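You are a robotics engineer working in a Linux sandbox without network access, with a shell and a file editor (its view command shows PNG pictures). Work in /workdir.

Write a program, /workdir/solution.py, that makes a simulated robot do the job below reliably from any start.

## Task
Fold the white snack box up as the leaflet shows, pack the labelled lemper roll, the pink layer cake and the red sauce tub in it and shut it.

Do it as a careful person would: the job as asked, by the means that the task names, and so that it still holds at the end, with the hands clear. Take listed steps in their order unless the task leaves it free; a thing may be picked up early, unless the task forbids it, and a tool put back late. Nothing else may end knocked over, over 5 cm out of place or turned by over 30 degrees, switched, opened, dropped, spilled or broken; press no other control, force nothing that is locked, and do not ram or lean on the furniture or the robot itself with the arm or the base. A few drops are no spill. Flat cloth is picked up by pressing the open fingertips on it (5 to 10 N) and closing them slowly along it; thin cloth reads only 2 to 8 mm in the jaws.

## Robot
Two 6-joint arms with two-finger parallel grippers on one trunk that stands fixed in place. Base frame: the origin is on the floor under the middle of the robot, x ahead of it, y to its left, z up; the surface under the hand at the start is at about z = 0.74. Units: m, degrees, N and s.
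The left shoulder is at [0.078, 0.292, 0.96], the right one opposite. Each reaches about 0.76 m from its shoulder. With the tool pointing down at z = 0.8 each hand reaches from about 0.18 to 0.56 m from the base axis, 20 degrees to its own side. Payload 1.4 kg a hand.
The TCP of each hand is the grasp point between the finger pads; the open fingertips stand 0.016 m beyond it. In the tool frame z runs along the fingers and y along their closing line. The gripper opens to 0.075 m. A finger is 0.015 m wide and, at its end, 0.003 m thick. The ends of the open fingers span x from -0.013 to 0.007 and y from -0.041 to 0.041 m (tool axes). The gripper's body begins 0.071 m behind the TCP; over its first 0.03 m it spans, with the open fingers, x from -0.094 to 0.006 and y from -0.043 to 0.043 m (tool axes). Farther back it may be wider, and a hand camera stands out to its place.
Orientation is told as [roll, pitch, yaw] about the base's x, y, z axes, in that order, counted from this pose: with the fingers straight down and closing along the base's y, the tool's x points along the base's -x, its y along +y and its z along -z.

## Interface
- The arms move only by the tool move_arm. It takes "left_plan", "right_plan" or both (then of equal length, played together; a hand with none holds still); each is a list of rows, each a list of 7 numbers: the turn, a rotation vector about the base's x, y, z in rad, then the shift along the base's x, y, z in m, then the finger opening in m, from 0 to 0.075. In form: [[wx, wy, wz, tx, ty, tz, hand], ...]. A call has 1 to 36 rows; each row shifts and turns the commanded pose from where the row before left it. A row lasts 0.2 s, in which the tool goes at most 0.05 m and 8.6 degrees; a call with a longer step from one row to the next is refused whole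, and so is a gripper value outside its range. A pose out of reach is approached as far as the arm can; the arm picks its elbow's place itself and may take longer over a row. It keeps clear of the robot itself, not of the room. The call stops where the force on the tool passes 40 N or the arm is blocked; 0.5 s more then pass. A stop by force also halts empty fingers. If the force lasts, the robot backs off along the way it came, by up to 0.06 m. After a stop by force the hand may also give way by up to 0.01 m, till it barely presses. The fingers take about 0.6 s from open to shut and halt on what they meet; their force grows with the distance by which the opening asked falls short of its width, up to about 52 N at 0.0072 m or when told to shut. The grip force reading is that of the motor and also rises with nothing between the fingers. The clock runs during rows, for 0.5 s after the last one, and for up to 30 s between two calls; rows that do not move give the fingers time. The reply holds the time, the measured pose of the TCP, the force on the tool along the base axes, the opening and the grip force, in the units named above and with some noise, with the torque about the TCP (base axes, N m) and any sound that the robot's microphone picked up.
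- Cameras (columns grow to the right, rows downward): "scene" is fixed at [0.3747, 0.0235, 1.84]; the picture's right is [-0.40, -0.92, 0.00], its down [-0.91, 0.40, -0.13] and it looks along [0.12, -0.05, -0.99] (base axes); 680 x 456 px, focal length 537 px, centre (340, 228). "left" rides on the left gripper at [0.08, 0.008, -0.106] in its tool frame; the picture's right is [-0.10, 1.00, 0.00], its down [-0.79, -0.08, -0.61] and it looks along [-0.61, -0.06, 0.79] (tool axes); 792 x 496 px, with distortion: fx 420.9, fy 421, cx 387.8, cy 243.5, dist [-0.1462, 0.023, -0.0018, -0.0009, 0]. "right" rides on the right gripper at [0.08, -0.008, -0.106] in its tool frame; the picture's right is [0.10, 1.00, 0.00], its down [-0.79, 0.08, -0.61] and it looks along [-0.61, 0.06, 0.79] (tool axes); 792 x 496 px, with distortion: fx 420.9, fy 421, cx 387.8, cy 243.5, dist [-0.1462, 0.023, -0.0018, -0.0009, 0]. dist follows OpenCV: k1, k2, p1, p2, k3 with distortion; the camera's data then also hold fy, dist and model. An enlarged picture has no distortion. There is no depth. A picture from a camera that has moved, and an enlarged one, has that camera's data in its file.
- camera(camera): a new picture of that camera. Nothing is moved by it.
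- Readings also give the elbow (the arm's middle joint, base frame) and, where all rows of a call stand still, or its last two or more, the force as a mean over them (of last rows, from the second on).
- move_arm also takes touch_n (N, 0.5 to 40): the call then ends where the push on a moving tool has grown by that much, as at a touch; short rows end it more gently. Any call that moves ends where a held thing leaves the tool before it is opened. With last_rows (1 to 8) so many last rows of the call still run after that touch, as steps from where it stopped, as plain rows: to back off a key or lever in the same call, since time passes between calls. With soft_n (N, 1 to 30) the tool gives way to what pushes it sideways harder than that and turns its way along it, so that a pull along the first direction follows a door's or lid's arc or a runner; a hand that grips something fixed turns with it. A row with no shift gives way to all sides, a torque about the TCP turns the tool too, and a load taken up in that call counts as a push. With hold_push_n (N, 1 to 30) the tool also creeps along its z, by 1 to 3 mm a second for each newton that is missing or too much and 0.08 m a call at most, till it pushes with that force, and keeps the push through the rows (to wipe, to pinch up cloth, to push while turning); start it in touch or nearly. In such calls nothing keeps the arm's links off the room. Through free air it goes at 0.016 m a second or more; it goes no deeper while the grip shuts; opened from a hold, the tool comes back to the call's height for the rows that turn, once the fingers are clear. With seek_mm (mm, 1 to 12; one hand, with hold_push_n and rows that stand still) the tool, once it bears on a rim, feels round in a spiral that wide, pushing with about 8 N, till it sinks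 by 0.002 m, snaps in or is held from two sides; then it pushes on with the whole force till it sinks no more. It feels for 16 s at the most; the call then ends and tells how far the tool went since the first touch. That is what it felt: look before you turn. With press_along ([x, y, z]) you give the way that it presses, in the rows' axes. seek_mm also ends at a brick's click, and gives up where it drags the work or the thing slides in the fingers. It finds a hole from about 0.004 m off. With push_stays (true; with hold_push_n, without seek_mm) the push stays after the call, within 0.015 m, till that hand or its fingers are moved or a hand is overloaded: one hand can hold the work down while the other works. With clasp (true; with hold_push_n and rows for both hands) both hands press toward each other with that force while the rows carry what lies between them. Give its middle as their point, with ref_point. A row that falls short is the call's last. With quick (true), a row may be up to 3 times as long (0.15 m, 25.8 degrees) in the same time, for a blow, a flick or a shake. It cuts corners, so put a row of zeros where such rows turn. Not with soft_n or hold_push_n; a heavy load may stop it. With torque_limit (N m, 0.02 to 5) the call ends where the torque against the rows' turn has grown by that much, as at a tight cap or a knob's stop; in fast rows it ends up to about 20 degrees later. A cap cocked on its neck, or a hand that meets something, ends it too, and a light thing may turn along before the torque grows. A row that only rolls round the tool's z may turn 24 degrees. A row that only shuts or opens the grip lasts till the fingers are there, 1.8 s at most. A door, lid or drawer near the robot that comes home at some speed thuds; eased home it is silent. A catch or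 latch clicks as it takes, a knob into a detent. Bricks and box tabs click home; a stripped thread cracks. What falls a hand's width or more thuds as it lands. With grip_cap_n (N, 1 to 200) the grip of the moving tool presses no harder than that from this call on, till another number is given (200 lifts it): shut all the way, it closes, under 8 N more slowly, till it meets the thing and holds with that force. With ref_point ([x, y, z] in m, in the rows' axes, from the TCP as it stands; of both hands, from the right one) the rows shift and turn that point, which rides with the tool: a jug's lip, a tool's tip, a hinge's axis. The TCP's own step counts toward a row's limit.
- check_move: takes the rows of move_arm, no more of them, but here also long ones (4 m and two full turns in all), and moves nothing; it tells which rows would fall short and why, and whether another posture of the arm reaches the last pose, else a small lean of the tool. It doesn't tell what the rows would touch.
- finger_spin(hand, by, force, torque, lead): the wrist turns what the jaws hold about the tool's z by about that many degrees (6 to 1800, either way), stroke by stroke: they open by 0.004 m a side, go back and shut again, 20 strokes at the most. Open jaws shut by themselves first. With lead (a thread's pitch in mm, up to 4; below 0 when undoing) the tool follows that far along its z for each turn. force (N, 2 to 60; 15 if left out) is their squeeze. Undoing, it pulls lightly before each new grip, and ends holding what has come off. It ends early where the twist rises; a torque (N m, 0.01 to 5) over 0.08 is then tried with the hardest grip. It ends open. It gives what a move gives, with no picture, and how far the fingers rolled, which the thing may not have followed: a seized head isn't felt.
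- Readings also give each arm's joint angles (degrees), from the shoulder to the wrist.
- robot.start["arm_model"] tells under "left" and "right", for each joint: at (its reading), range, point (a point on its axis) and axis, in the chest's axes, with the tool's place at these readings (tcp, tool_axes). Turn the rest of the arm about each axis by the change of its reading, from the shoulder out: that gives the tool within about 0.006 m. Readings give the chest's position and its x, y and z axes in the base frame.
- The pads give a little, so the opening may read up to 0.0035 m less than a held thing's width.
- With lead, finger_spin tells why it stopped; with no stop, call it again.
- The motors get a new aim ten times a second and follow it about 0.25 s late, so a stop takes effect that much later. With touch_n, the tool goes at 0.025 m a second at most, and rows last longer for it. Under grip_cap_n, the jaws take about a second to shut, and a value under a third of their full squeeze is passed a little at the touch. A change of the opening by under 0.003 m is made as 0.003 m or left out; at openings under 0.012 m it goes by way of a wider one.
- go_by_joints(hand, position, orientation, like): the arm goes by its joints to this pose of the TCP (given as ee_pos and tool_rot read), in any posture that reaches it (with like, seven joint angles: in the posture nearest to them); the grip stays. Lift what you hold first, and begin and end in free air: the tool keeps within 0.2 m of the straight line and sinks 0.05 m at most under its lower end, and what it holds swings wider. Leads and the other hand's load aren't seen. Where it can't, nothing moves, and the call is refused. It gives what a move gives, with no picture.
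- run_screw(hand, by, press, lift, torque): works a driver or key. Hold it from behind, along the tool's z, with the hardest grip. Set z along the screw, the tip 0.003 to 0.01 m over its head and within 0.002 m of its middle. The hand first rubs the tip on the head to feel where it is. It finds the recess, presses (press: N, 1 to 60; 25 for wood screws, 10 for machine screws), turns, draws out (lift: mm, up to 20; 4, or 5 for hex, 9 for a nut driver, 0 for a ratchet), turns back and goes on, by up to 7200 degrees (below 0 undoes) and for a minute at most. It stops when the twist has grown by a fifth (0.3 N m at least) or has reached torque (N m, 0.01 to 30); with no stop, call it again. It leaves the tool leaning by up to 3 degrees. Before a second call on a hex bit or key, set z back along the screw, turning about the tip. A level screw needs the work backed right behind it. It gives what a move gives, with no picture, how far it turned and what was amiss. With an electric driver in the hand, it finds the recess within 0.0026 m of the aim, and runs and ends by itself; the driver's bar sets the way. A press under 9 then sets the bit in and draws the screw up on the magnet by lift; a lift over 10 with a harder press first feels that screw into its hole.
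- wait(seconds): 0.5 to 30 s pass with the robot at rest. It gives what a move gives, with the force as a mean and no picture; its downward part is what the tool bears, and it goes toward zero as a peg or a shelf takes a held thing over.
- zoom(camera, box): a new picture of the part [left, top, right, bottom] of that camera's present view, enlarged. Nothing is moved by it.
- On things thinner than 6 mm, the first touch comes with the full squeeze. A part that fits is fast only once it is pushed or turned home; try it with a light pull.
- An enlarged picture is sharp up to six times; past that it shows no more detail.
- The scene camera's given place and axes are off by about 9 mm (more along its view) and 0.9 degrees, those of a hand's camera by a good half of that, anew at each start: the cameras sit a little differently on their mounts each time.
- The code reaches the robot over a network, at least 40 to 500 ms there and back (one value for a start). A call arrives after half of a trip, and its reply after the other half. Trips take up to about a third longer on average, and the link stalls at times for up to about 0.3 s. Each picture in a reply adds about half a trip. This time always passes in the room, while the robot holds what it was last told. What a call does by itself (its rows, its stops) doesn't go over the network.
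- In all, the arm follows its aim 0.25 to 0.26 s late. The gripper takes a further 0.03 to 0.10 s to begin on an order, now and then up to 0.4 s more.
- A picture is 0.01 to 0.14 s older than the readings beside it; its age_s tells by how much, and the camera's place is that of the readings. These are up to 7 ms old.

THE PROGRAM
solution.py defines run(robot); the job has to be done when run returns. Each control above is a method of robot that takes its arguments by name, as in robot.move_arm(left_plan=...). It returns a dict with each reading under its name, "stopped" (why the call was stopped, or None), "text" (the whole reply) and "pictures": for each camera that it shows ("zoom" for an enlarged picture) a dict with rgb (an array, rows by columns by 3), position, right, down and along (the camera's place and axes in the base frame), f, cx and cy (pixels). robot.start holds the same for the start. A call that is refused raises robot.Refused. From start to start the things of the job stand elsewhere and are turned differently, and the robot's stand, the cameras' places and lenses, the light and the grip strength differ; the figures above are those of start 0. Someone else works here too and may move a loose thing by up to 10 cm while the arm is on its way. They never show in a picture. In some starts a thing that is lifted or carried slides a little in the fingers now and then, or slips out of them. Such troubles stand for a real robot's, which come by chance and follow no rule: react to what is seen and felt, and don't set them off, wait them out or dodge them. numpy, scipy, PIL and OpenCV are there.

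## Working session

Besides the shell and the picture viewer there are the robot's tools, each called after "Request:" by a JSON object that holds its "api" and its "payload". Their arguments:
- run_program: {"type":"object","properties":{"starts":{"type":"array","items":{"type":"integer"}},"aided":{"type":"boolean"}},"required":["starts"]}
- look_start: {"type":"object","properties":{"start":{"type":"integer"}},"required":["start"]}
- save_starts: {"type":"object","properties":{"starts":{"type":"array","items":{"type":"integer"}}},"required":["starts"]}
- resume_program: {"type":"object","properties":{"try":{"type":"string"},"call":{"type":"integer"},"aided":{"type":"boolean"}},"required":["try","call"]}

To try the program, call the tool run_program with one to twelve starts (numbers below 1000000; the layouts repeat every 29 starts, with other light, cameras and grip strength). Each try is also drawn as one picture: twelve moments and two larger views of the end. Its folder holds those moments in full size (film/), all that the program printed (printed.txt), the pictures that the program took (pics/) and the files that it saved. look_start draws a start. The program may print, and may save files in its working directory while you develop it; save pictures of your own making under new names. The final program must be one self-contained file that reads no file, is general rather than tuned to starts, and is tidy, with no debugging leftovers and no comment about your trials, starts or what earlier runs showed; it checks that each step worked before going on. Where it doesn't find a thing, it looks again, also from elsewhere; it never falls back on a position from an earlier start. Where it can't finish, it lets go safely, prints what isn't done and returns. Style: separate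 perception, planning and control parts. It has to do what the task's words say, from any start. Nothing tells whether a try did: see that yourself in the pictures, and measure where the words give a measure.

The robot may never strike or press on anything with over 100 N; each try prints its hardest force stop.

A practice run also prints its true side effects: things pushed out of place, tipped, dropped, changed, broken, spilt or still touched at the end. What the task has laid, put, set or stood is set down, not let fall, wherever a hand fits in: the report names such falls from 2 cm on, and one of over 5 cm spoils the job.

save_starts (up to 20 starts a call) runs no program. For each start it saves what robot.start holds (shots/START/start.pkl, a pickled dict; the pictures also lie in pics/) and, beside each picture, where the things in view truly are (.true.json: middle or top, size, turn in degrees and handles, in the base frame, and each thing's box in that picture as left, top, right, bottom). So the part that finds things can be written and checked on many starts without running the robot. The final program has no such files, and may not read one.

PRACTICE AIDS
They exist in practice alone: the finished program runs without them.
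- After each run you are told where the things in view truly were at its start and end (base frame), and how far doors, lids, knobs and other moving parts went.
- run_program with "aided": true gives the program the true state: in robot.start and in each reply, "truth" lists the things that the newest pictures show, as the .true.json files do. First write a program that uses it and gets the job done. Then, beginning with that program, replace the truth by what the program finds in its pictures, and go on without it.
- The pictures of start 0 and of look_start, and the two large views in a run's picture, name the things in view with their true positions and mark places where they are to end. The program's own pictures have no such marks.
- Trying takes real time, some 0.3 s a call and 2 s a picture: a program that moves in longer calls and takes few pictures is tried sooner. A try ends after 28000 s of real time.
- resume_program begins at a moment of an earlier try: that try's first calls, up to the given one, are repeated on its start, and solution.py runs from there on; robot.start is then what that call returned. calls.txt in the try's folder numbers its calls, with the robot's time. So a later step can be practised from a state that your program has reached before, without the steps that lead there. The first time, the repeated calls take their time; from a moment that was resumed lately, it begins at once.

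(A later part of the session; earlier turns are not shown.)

```bash
cd /workdir && wc -l src/*.py dev/*.py tools/*.py && ls runs | tail -20
```

```text
   145 src/a_math.py
   162 src/b_model.py
   372 src/c_vision.py
   286 src/d_plan.py
   124 src/e_control.py
    48 src/f_senses.py
   122 src/g_job.py
    73 dev/H.py
    97 dev/L.py
  1259 dev/core.py
    12 dev/fit0.py
    60 dev/kin.py
    79 dev/lib.py
     3 tools/build.py
    20 tools/calib.py
    23 tools/calib2.py
    35 tools/dry.py
    53 tools/fingers.py
    20 tools/lag.py
    15 tools/montage.py
    31 tools/rect.py
    18 tools/t_start.py
  3057 total
030_start28
031_start28
032_start28
033_start28
034_start28
035_start28
036_start28
037_start28
038_start28
039_start28
040_start28
041_start28
042_start28
043_start28
044_start28
045_start28
046_start28
047_start28
048_start28
049_start28
```

```bash
cd /workdir && cat src/a_math.py src/b_model.py
```

```text
import re

import numpy as np
import cv2
from scipy.spatial import ConvexHull
from scipy.spatial.transform import Rotation

# ----------------------------------------------------------------------------
# Geometry
# ----------------------------------------------------------------------------
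MM = 0.001
X, Y, Z = np.eye(3)
HANDS = ('left', 'right')
SIDE = {'left': 1.0, 'right': -1.0}
OTHER = {'left': 'right', 'right': 'left'}
TOOL_DOWN = np.diag([-1.0, 1.0, -1.0])


def vec(*v):
    return np.array(v, float)


def unit(v):
    v = np.asarray(v, float)
    return v / np.linalg.norm(v)


def sind(a):
    return np.sin(np.radians(a))


def cosd(a):
    return np.cos(np.radians(a))


def wrap(a, period=360.0):
    return (a + period / 2) % period - period / 2


def exp_rot(w):
    return cv2.Rodrigues(np.asarray(w, float))[0]


def log_rot(R):
    return Rotation.from_matrix(R).as_rotvec()


def turn(axis, degrees):
    return exp_rot(np.asarray(axis, float) * np.radians(degrees))


def rot_x(t):
    c, s = np.cos(t), np.sin(t)
    return np.array([[1.0, 0, 0], [0, c, -s], [0, s, c]])


def rot_y(t):
    c, s = np.cos(t), np.sin(t)
    return np.array([[c, 0, s], [0, 1.0, 0], [-s, 0, c]])


def rot_z(t):
    c, s = np.cos(t), np.sin(t)
    return np.array([[c, -s, 0], [s, c, 0], [0, 0, 1.0]])


def from_rpy(rpy):
    return Rotation.from_euler('xyz', rpy, degrees=True).as_matrix() @ TOOL_DOWN


def to_rpy(R):
    return Rotation.from_matrix(R @ TOOL_DOWN).as_euler('xyz', degrees=True)


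def tool_frame(z, x=None, y=None):
    """Tool axes with the fingers along z and the x or y axis as near as may be to the one given."""
    z = unit(z)
    if x is not None:
        x = unit(x - z * np.dot(x, z))
        return np.column_stack([x, np.cross(z, x), z])
    y = unit(y - z * np.dot(y, z))
    return np.column_stack([np.cross(y, z), y, z])


# ----------------------------------------------------------------------------
# The arms: yaw, shoulder, elbow, wrist pitch, wrist yaw, roll
# ----------------------------------------------------------------------------
UPPER_ARM, FOREARM, FOREARM_BEND, WRIST = 0.264, 0.25224, np.radians(13.76), 0.074
WRIST_TO_TCP = vec(0.0443, 0.0, 0.166)
JOINT_RANGE = np.radians([[-148, 173], [-88, 118], [22, 175], [-88, 88], [2, 178], [-118, 118]])
JOINT_STIFFNESS = vec(80, 80, 80, 10, 10, 10)


def arm_links(hand, q):
    """TCP, tool axes, and a point on and the direction of each joint's axis."""
    s = SIDE[hand]
    p0 = vec(0.06, 0.3 * s, 0.96)
    R1 = rot_z(-s * q[0])
    p1 = p0 + 0.02 * R1[:, 0]
    p2 = p1 + UPPER_ARM * (R1 @ rot_y(q[1]))[:, 2]
    p3 = p2 + FOREARM * (R1 @ rot_y(q[1] + q[2] - FOREARM_BEND))[:, 2]
    R4 = R1 @ rot_y(q[1] + q[2] + q[3])
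    p4 = p3 + WRIST * R4[:, 2]
    R5 = R4 @ rot_x(-s * (q[4] - np.pi / 2))
    R = R5 @ rot_z(-s * q[5])
    axes = np.array([-s * Z, R1[:, 1], R1[:, 1], R1[:, 1], -s * R4[:, 0], -s * R5[:, 2]])
    return p4 + R @ WRIST_TO_TCP, R, np.array([p0, p1, p2, p3, p4, p4]), axes


def forward(hand, q):
    return arm_links(hand, q)[:2]


def jacobian(hand, q):
    p, _, points, axes = arm_links(hand, q)
    return np.vstack([np.cross(axes, p - points).T, axes.T])


def inverse(hand, p, R):
    s = SIDE[hand]
    w = p - R @ WRIST_TO_TCP - vec(0.06, 0.3 * s, 0.96)
    yaw = np.arctan2(w[1], w[0])
    M = rot_z(-yaw) @ R
    swing = -np.arcsin(np.clip(M[1, 2], -1, 1))
    pitch = np.arctan2(M[0, 2], M[2, 2])
    if pitch < -1.0:
        pitch += 2 * np.pi
    N = rot_x(-swing) @ rot_y(-pitch) @ M
    out = np.hypot(w[0], w[1]) - 0.02 - WRIST * np.sin(pitch)
    up = w[2] - WRIST * np.cos(pitch)
    c = (out ** 2 + up ** 2 - UPPER_ARM ** 2 - FOREARM ** 2) / (2 * UPPER_ARM * FOREARM)
    if abs(c) > 1:
        return None
    bend = np.arccos(c)
    shoulder = np.arctan2(out, up) - np.arctan2(FOREARM * np.sin(bend), UPPER_ARM + FOREARM * c)
    elbow = bend + FOREARM_BEND
    return vec(-s * yaw, shoulder, elbow, pitch - shoulder - elbow, np.pi / 2 - s * swing,
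               -s * np.arctan2(N[1, 0], N[0, 0]))


def joint_margin(q):
    """Degrees left to the nearest joint limit; below zero out of reach."""
    if q is None:
        return -99.0
    return np.degrees(min((q - JOINT_RANGE[:, 0]).min(), (JOINT_RANGE[:, 1] - q).min()))


# ----------------------------------------------------------------------------
# The carton. Its frame: x to the right wall, y to the lid, z up from the table; lengths in mm.
# ----------------------------------------------------------------------------
TABLE = 0.74
HALF_CARD = 1.5


class Panel:
    """One face of the blank: its crease (a point and the direction away from it) and its cut edges."""

    def __init__(self, parent, crease, away, *cuts):
        self.parent = parent
        self.crease = vec(*crease, HALF_CARD)
        self.away = vec(*away, 0)
        self.axis = np.cross(self.away, Z)
        self.cuts = [np.array(c, float) for c in cuts]
        corners = np.vstack(self.cuts).astype(np.float32)
        self.hull = cv2.convexHull(corners, clockwise=False)[:, 0].astype(float)

    def mirrored(self, sx, sy, parent):
        flip = vec(sx, sy)
        cuts = [(c * flip)[::int(sx * sy)] for c in self.cuts]
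        return Panel(parent, self.crease[:2] * flip, self.away[:2] * flip, *cuts)


def arc(cx, cy, r, a0, a1, n):
    return [(cx + r * cosd(a), cy + r * sind(a)) for a in np.linspace(a0, a1, n)]


def carton_panels():
    """All panels, parents first. Cut edges run with the card on their left."""
    slots = [[(x - 2.6, y - 13.1), (x - 2.6, y + 13.1), (x + 2.6, y + 13.1), (x + 2.6, y - 13.1), (x - 2.6, y - 13.1)]
             for x in (-91.3, 91.3) for y in (-32.2, 32.2)]
    corners = [[(98.2 * sx, 61.5 * sy)] for sx in (-1, 1) for sy in (-1, 1)]
    P = {'base': Panel(None, (0, 0), (0, 1), *slots, *corners)}
    P['front'] = Panel('base', (0, -61.5), (0, -1), [(-95, -126), (-11, -126)], arc(0, -126, 11, 180, 0, 7),
                       [(11, -126), (95, -126)], [(95, -61.5)], [(-95, -61.5)])
    P['back'] = Panel('base', (0, 61.5), (0, 1), [(95, 126.5), (87, 126.5)], [(-87, 126.5), (-95, 126.5)],
                      [(95, 61.5)], [(-95, 61.5)])
    P['lid'] = Panel('back', (0, 126.5), (0, 1), [(87, 126.5)], [(-87, 126.5)], [(87, 239.4), (87, 246), (82, 246)],
                     [(-82, 246), (-87, 246), (-87, 239.4)])
    P['flap'] = Panel('lid', (0, 246), (0, 1), [(82, 246)] + arc(60, 282.5, 22, 0, 90, 5)
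                      + arc(-60, 282.5, 22, 90, 180, 5) + [(-82, 246)])
    ear = Panel(None, (95, 0), (1, 0), [(95, 64.8), (147.8, 64.8), (151.7, 68.8), (151.7, 108.3), (127, 122), (95, 124)])
    outer = Panel(None, (98.2, 0), (1, 0), [(98.2, -62.9), (163.3, -62.9), (163.3, -58.6)],
                  [(163.3, 58.6), (163.3, 62.9), (98.2, 62.9)])
    rim = Panel(None, (163.3, 0), (1, 0), [(163.3, -58.6), (170, -58.6)], [(170, 58.6), (163.3, 58.6)])
    tab = [(232, 20.3), (235, 22.3), (235, 42.3), (232, 44.5)]
    inner = Panel(None, (170, 0), (1, 0), [(170, -58.6), (232, -55.7)] + [(x, -y) for x, y in tab[::-1]] + tab
                  + [(232, 55.7), (170, 58.6)])
    wing = Panel(None, (87, 0), (1, 0), [(87, 129.2), (95.3, 130.6), (104.7, 134.6), (114.3, 141.6), (124, 151.7),
                                         (133, 163.2), (142.3, 179.6), (142.3, 219.4), (87, 239.4)])
    for s in (1, -1):
        P['front ear', s] = ear.mirrored(s, -1, 'front')
        P['back ear', s] = ear.mirrored(s, 1, 'back')
        P['outer', s] = outer.mirrored(s, 1, 'base')
        P['rim', s] = rim.mirrored(s, 1, ('outer', s))
        P['inner', s] = inner.mirrored(s, 1, ('rim', s))
        P['wing', s] = wing.mirrored(s, 1, 'lid')
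    return P


PANELS = carton_panels()
NAMES = list(PANELS)
CREASES = NAMES[1:]


def creases_above(name):
    return [] if name == 'base' else creases_above(PANELS[name].parent) + [name]


MOVED_BY = np.array([[c in creases_above(n) for c in CREASES] for n in NAMES], float)


class Carton:
    """Where the carton lies, how far each crease is bent (degrees) and which panel is flat on the table."""

    def __init__(self, centre, yaw, bends=None, flat='base'):
        self.centre = vec(centre[0], centre[1], TABLE)
        self.yaw, self.flat = yaw, flat
        self.bends = dict.fromkeys(CREASES, 0.0) if bends is None else dict(bends)

    def bent(self, bends):
        return Carton(self.centre, self.yaw, {**self.bends, **bends}, self.flat)

    def lying_on(self, flat):
        return Carton(self.centre, self.yaw, self.bends, flat)

    @property
    def axes(self):
        return rot_z(np.radians(self.yaw))

    def at(self, x, y, z=0.0):
        return self.centre + self.axes @ vec(x, y, z) * MM

    def local(self, p):
        return (p - self.centre) @ self.axes / MM

    def frames(self):
        """For each panel (R, t): its point p of the flat blank (mm) is at R p MM + t."""
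        F = {'base': (self.axes, self.centre)}
        for name in CREASES:
            panel = PANELS[name]
            R, t = F[panel.parent]
            fold = turn(panel.axis, self.bends[name])
            F[name] = (R @ fold, t + R @ (panel.crease - fold @ panel.crease) * MM)
        tip, origin = self.axes @ F[self.flat][0].T, F[self.flat][1]
        return {name: (tip @ R, self.centre + tip @ (t - origin)) for name, (R, t) in F.items()}

    def on(self, name, x, y, z=HALF_CARD):
        R, t = self.frames()[name]
        return R @ vec(x, y, z) * MM + t

    def normal(self, name):
        """The direction in which a panel's inner face looks."""
        return self.frames()[name][0][:, 2]


# ----------------------------------------------------------------------------
# The robot's shape, as convex pieces given by their corners
# ----------------------------------------------------------------------------
def cuboid(xs, ys, zs):
    return np.array([(x, y, z) for x in xs for y in ys for z in zs], float)


def rod(a, b, radius):
    axis = unit(b - a)
    u = unit(np.cross(axis, X if abs(axis[0]) < 0.7 else Y))
    ring = np.array([cosd(t) * u + sind(t) * np.cross(axis, u) for t in range(0, 360, 45)]) * radius
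    return np.vstack([a + ring, b + ring])


FINGER = [np.array([(5, 0, 16), (-8, 0, 15), (6, 3, 15), (-8, 3, 15), (11, 0, -58), (11, 22, -58), (-59, 0, -58), (-59, 16, -58)], float),
          np.array([(11, 0, -58), (11, 22, -58), (-59, 0, -58), (-59, 16, -58), (12, 0, -72), (12, 23, -72), (-90, 0, -72), (-90, 16, -72)], float)]
PALM = [cuboid((-94, 6), (-50, 50), (-95, -71)), rod(vec(-44, 0, -90), vec(-44, 0, -140), 34)]
CAMERA_MOUNT = [rod(vec(-20, 0, -125), vec(85, 0, -118), 7), cuboid((72, 106), (-24, 24), (-136, -102))]


def gripper_pieces(opening):
    """The gripper's pieces in the tool frame (m): fingers, palm, camera."""
    fingers = [(piece + vec(0, opening / MM / 2, 0)) * vec(1, s, 1) for piece in FINGER for s in (1, -1)]
    return [piece * MM for piece in fingers + PALM + CAMERA_MOUNT]


def slider_piece(opening, hand):
    """The plate that carries one finger and reaches across the hand camera's view."""
    ends = (vec(-38, 24) + opening / MM / 2) * SIDE[hand]
    return cuboid((-20, 12), ends, (-80, -66)) * MM


def arm_pieces(hand, q):
    """Wrist motor, wrist, forearm and upper arm in the base frame."""
    _, _, joints, axes = arm_links(hand, q)
    motor = rod(joints[4] - 0.035 * SIDE[hand] * axes[4], joints[4] + 0.098 * SIDE[hand] * axes[4], 0.036)
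    return [motor] + [rod(joints[i], joints[i + 1], 0.048) for i in (3, 2, 1)]


def robot_pieces(hand, q, opening):
    p, R = forward(hand, q)
    return [piece @ R.T + p for piece in gripper_pieces(opening)] + arm_pieces(hand, q)
```

```bash
cd /workdir && cat src/d_plan.py
```

```text
# ----------------------------------------------------------------------------
# Planning: poses, reach and clearance
# ----------------------------------------------------------------------------
OPEN = 0.075
TIP = vec(-1.5, 0, 16) * MM


class Aim:
    """A pose for a hand: the tool point `offset` lies at `point` and pushes with `force` and `moment`."""

    def __init__(self, point, axes, opening, offset=TIP, force=0 * Z, moment=0 * Z):
        self.point, self.axes, self.opening = point, axes, opening
        self.offset, self.force, self.moment = offset, force, moment

    def but(self, **changes):
        return Aim(**{**vars(self), **changes})

    def shifted(self, shift):
        return self.but(point=self.point + shift)

    def turned(self, centre, axis, degrees):
        R = turn(axis, degrees)
        return self.but(point=centre + R @ (self.point - centre), axes=R @ self.axes)

    def relaxed(self):
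        return self.but(force=0 * Z, moment=0 * Z)

    def withdrawn(self, distance):
        return self.relaxed().shifted(-distance * self.axes[:, 2])

    def towards(self, other, share):
        mixed = {k: v + share * (vars(other)[k] - v) for k, v in vars(self).items()}
        return Aim(**{**mixed, 'axes': exp_rot(share * log_rot(other.axes @ self.axes.T)) @ self.axes})

    def joints(self, hand):
        return inverse(hand, self.point - self.axes @ self.offset, self.axes)

    def torques(self, hand, q):
        return jacobian(hand, q).T @ np.r_[self.force, self.moment + np.cross(self.axes @ self.offset, self.force)]


def aim_of(hand, q, opening):
    p, R = forward(hand, q)
    return Aim(p + R @ TIP, R, opening)


def pad(opening, side):
    """The end of one finger's pad in the tool frame; side is the sign of that finger's y."""
    return TIP + Y * side * opening / 2


def pointing(heading, lean):
    """The direction that is `lean` degrees from straight down toward a level heading."""
    return unit(heading) * sind(lean) - Z * cosd(lean)


def reach_margin(hand, aims):
    """The least joint margin over some aims and over the commands that their forces take."""
    margins = []
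    for aim in aims:
        q = aim.joints(hand)
        margins += [joint_margin(q)] + ([] if q is None else [joint_margin(q + aim.torques(hand, q) / JOINT_STIFFNESS)])
    return min(margins)


def panel_samples(panel, spacing=9.0):
    rim = [a + (b - a) * t for a, b in zip(panel.hull, np.roll(panel.hull, -1, 0))
           for t in np.arange(0, 1, min(1, spacing / 2 / np.linalg.norm(b - a)))]
    low, high = panel.hull.min(0), panel.hull.max(0)
    grid = [(x, y) for x in np.arange(low[0], high[0], 2 * spacing) for y in np.arange(low[1], high[1], 2 * spacing)
            if cv2.pointPolygonTest(panel.hull.astype(np.float32), (x, y), False) > 0]
    flat = np.array(rim + grid)
    return np.column_stack([flat, np.full(len(flat), HALF_CARD)]) * MM


PANEL_SAMPLES = {name: panel_samples(panel) for name, panel in PANELS.items()}


def carton_points(carton, without=()):
    return np.vstack([PANEL_SAMPLES[n] @ R.T + t for n, (R, t) in carton.frames().items() if n not in without])


def piece_points(pieces):
    """Corners of convex pieces and points on the lines between them."""
    return np.vstack([(c[:, None] * t + c[::3] * (1 - t)).reshape(-1, 3) for c in pieces for t in (0.2, 0.5, 0.8)] + pieces)


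def gap(pieces, points, beyond=0.06):
    """How near convex pieces come to points; anything farther than `beyond` counts as that far."""
    least = beyond
    for corners in pieces:
        near = points[((points > corners.min(0) - least) & (points < corners.max(0) + least)).all(1)]
        if len(near):
            planes = ConvexHull(corners).equations
            least = min(least, (near @ planes[:, :3].T + planes[:, 3]).max(1).min())
    return least


def rest_aim(hand):
    return Aim(vec(0.27, 0.40 * SIDE[hand], 0.93), TOOL_DOWN, OPEN)


def room(hand, q, opening, obstacles):
    """How far an arm stays from the table and from some points."""
    pieces = robot_pieces(hand, q, opening)
    return min(gap(pieces, obstacles), np.vstack(pieces)[:, 2].min() - TABLE)


def plan_travel(hand, start, goal, obstacles, wanted=0.02):
    """The aims of a way through free air: the first one that keeps clear, else the clearest."""
    def raised(aim, height):
        options = [aim.shifted(height * Z - back * unit((aim.point - vec(0.06, 0.3 * SIDE[hand], 0)) * vec(1, 1, 0)))
                   for back in (0, 0.04, 0.08, 0.12)]
        return [a for a in options if reach_margin(hand, [a]) > 3][:1]

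    def clearance(way):
        joints = [aim.joints(hand) for aim in [start] + way]
        opening = max(start.opening, goal.opening)
        ends = [room(hand, q, opening, obstacles) for q in (joints[0], joints[-1])]
        least = wanted
        for a, b in zip(joints, joints[1:]):
            for share in np.linspace(0, 1, 2 + int(abs(b - a).max() / 0.12))[1:]:
                q = a + (b - a) * share
                allowed = [end + 0.03 * abs(q - e).max() - 0.003 for end, e in zip(ends, (joints[0], joints[-1]))]
                least = min(least, room(hand, q, opening, obstacles) + wanted - min(wanted, *allowed))
        return least

    start, goal = start.relaxed(), goal.relaxed()
    ways = [[]] + [raised(start, a) * (a > 0) + middle + raised(goal, b) * (b > 0)
                   for middle in ([], [rest_aim(hand)])
                   for a, b in ((0, 0.06), (0.06, 0), (0.06, 0.06), (0, 0.14), (0.14, 0), (0.14, 0.14), (0.24, 0.24))]
    best = (-np.inf, [])
    for way in ways:
        best = max(best, (clearance(way + [goal]), way + [goal]), key=lambda pair: pair[0])
        if best[0] >= wanted:
            break
    return best[1]


# ----------------------------------------------------------------------------
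# Planning: strokes that fold the card
# ----------------------------------------------------------------------------
def edge_finger(push, lean, camera, opening=0.03):
    """An aim, as yet without a place, for the end of the rear pad of a hand that leans toward `push`."""
    along = np.cross(push, Z)
    axes = tool_frame(pointing(push, lean), x=along * np.sign(along @ camera))
    return Aim(0 * Z, axes, opening, pad(opening, -np.sign(axes[:, 1] @ push)))


def plan_lift(carton, crease, spot, push, finger, squeeze, lift, degrees):
    """The fingertip bears on a cut edge with `squeeze` newtons and raises it by friction."""
    aims = []
    for t in degrees:
        R, origin = carton.bent({crease: t}).frames()[crease]
        force = R @ (squeeze * push + lift * min(t / 13, 1) * Z)
        aims.append(finger.but(point=R @ vec(*spot, 0) * MM + origin, force=force))
    return aims


def plan_sweep(carton, crease, spot, finger, stations):
    """The pad, hooked under an edge, folds a crease; stations are (degrees, depth of the hook, force, its rise)."""
    aims = []
    for t, depth, force, rise in stations:
        R, origin = carton.bent({crease: t}).frames()[crease]
        away = R @ PANELS[crease].away
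        inward = -carton.axes @ PANELS[crease].away
        down = finger.axes[:, 2] if finger.axes[:, 2] @ R[:, 2] < 0 else -away
        aims.append(finger.but(point=R @ vec(*spot, 0) * MM + origin + down * depth * MM,
                               force=force * (inward * cosd(rise) + Z * sind(rise))))
    return aims


def plan_counter(hold, aims, grip_of_table=0.15):
    """The holding hand's aims: it takes that part of the other hand's level force which the table doesn't."""
    out = []
    for aim in aims:
        level = aim.force * vec(1, 1, 0)
        size = np.linalg.norm(level) + 1e-9
        out.append(hold.but(force=hold.force - level * max(1 + grip_of_table * hold.force[2] / size, 0)))
    return out


def pinch(carton, name, x, y, slant, camera, opening=0.0, tilt=0.0):
    """Fingertips on a panel's point (x, y), pointing at its crease, slanted in its plane and tilted out of it."""
    R, panel = carton.frames()[name][0], PANELS[name]
    side = X if panel.away[1] else Y
    along = R @ turn(panel.axis, tilt) @ (-panel.away * cosd(slant) - side * sind(slant))
    return Aim(carton.on(name, x, y), tool_frame(along, x=camera * (R @ side)), opening)


def wall_hold(carton, side):
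    """The hand of one side has the front wall near that end."""
    return pinch(carton, 'front', side * 65, -72, side * 30, side)


def leaning(carton, side, inward, forward, roll=0.0):
    """Tool axes for a hand that comes from one side and from the front; unrolled, its camera is at the front."""
    along = carton.axes @ vec(-side * np.tan(np.radians(inward)), np.tan(np.radians(forward)), -1)
    return tool_frame(along, x=carton.axes @ vec(side * sind(roll), -cosd(roll), 0))


FINGER_RIBS = np.vstack([np.linspace(FINGER[0][i], FINGER[0][j], 38) for i, j in ((0, 4), (2, 5), (1, 6), (3, 7))]) * MM


def touch(carton, name, x, y, axes, force, opening=0.0, offset=TIP):
    """The fingers lie against a panel's outer face, their tip over its point (x, y), and push."""
    R, t = carton.frames()[name]
    aim = Aim(carton.on(name, x, y, 0), axes, opening, offset, force * R[:, 2])
    ribs = FINGER_RIBS + Y * opening / 2
    ribs = ((np.vstack([ribs, ribs * vec(1, -1, 1)]) - offset) @ axes.T + aim.point - t) @ R / MM
    hull = PANELS[name].hull.astype(np.float32)
    depth = max([0] + [z for u, v, z in ribs if cv2.pointPolygonTest(hull, (float(u), float(v)), False) >= 0])
    return aim.shifted(-depth * MM * R[:, 2])


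def with_run_out(aims, before, after, back):
    """A stroke with a way in, a second's rest at its end and a way out."""
    end = aims[-1].relaxed()
    return [aims[0].relaxed().shifted(before)] + aims + aims[-1:] * 5 + [end, end.shifted(after), end.shifted(after).withdrawn(back)]


def plan_front_ear(carton, side):
    """An ear springs back by almost half, so it is pushed round till it lies on its wall."""
    ear, back = ('front ear', side), carton.axes[:, 1]
    aims = [touch(carton.bent({ear: t}), ear, side * 127, -89.5, leaning(carton, side, 30, 15), 3.3)
            for t in (0, 30, 60, 90, 120, 150, 174)]
    return with_run_out(aims, -0.012 * back, 0.01 * back, 0.08)


def plan_back_ear(carton, side):
    """The back wall is not held: it follows the finger forward and then backward."""
    ear, back = ('back ear', side), carton.axes[:, 1]
    stations = ((0, carton.bends['back'], 46, 28), (20, 85, 46, 30), (55, 88, 44, 34), (90, 85, 40, 40),
                (120, 78, 37, 40), (145, 70, 34, 41), (170, 62, 32, 42))
    aims = [touch(carton.bent({ear: t, 'back': wall}), ear, side * 133, 83.5, leaning(carton, side, inward, forward, -21), 2.8)
            for t, wall, inward, forward in stations]
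    return with_run_out(aims, 0.008 * back, -0.01 * back, 0.08)


def plan_righting(carton, side):
    """A push from behind on the lid's wing sets the back wall upright."""
    aims = [touch(carton.bent({'back': t}), ('wing', side), side * 122, 178, leaning(carton, side, 55, 22, -20), force)
            for t, force in ((38, 0), (55, 0.4), (70, 0.7), (82, 1.0), (92, 1.5))]
    out = side * carton.axes[:, 0]
    return [aims[0].shifted(0.05 * out)] + aims + [aims[3].relaxed()] + [aims[2].relaxed().shifted(d * out) for d in (0.02, 0.05)]


def ears_hold(carton, side, height, opening=0.0):
    """The pads lie across the gap between a side's two ears."""
    return Aim(carton.at(side * 95, 9, height), leaning(carton, side, 0, 40), opening)


def plan_side_wall(carton, side):
    """The leading finger, hooked under the free edge, raises the outer wall and lays the inner wall over level."""
    stations = ((14, 0, 48, 8, 48, 0, 1.0, 0.8), (25, 0, 47, 10, 45, 0, 1.9, 1.2), (42, 0, 43, 15, 42, 0, 1.9, 0.6),
                (65, 0, 35, 22, 42, 0, 1.9, 0), (90, 0, 22, 28, 44, 0, 2.5, 0), (90, 30, 12, 31, 46, 0, 4.5, 0),
                (90, 60, 5, 31, 44, 0.036, 4.5, -0.5), (90, 88, 0, 31, 40, 0.072, 4.5, -1.2))
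    aims, inner = [], ('inner', side)
    for outer, rim, inward, forward, reach, opening, push, drag in stations:
        bent, axes = carton.bent({('outer', side): outer, ('rim', side): rim, inner: 0}), leaning(carton, side, inward, forward)
        leading = pad(opening, -side * np.sign(axes[:, 1] @ carton.axes[:, 0]))
        aim = touch(bent, inner, side * (170 + reach), 5, axes, push, opening, leading)
        aims.append(aim.but(force=aim.force - drag * side * bent.frames()[inner][0][:, 0]))
    return aims


def side_hold(carton, side, x=95, height=18, opening=0.0):
    """The fingers are astride a side wall."""
    return Aim(carton.at(side * x, 5, height), leaning(carton, side, 0, 31), opening)


def plan_tuck(carton, side):
    """One finger takes the inner wall down while the other keeps the outer wall upright; then they close."""
    inward = -side * carton.axes[:, 0]
    stations = ((84, 55, 0.072, 4, 1.2), (74, 45, 0.054, 4, 1.5), (74, 32, 0.052, 2.5, 1.5), (75, 18, 0.05, 1.5, 1.5),
                (86, 18, 0.028, 1, 1.5), (95, 18, 0.0, 1, 1.0))
    return [side_hold(carton, side, x, z, opening).but(force=push * inward - press * Z) for x, z, opening, press, push in stations]


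def plan_bracing(hold, aims):
    """The holding hand's aims: it takes most of the other hand's level force."""
    forces = [-0.8 * aim.force * vec(1, 1, 0) for aim in aims]
    return [hold.but(force=hold.force + f, moment=hold.moment + np.cross((aim.point - hold.point) * vec(1, 1, 0), f))
            for aim, f in zip(aims, forces)]
```

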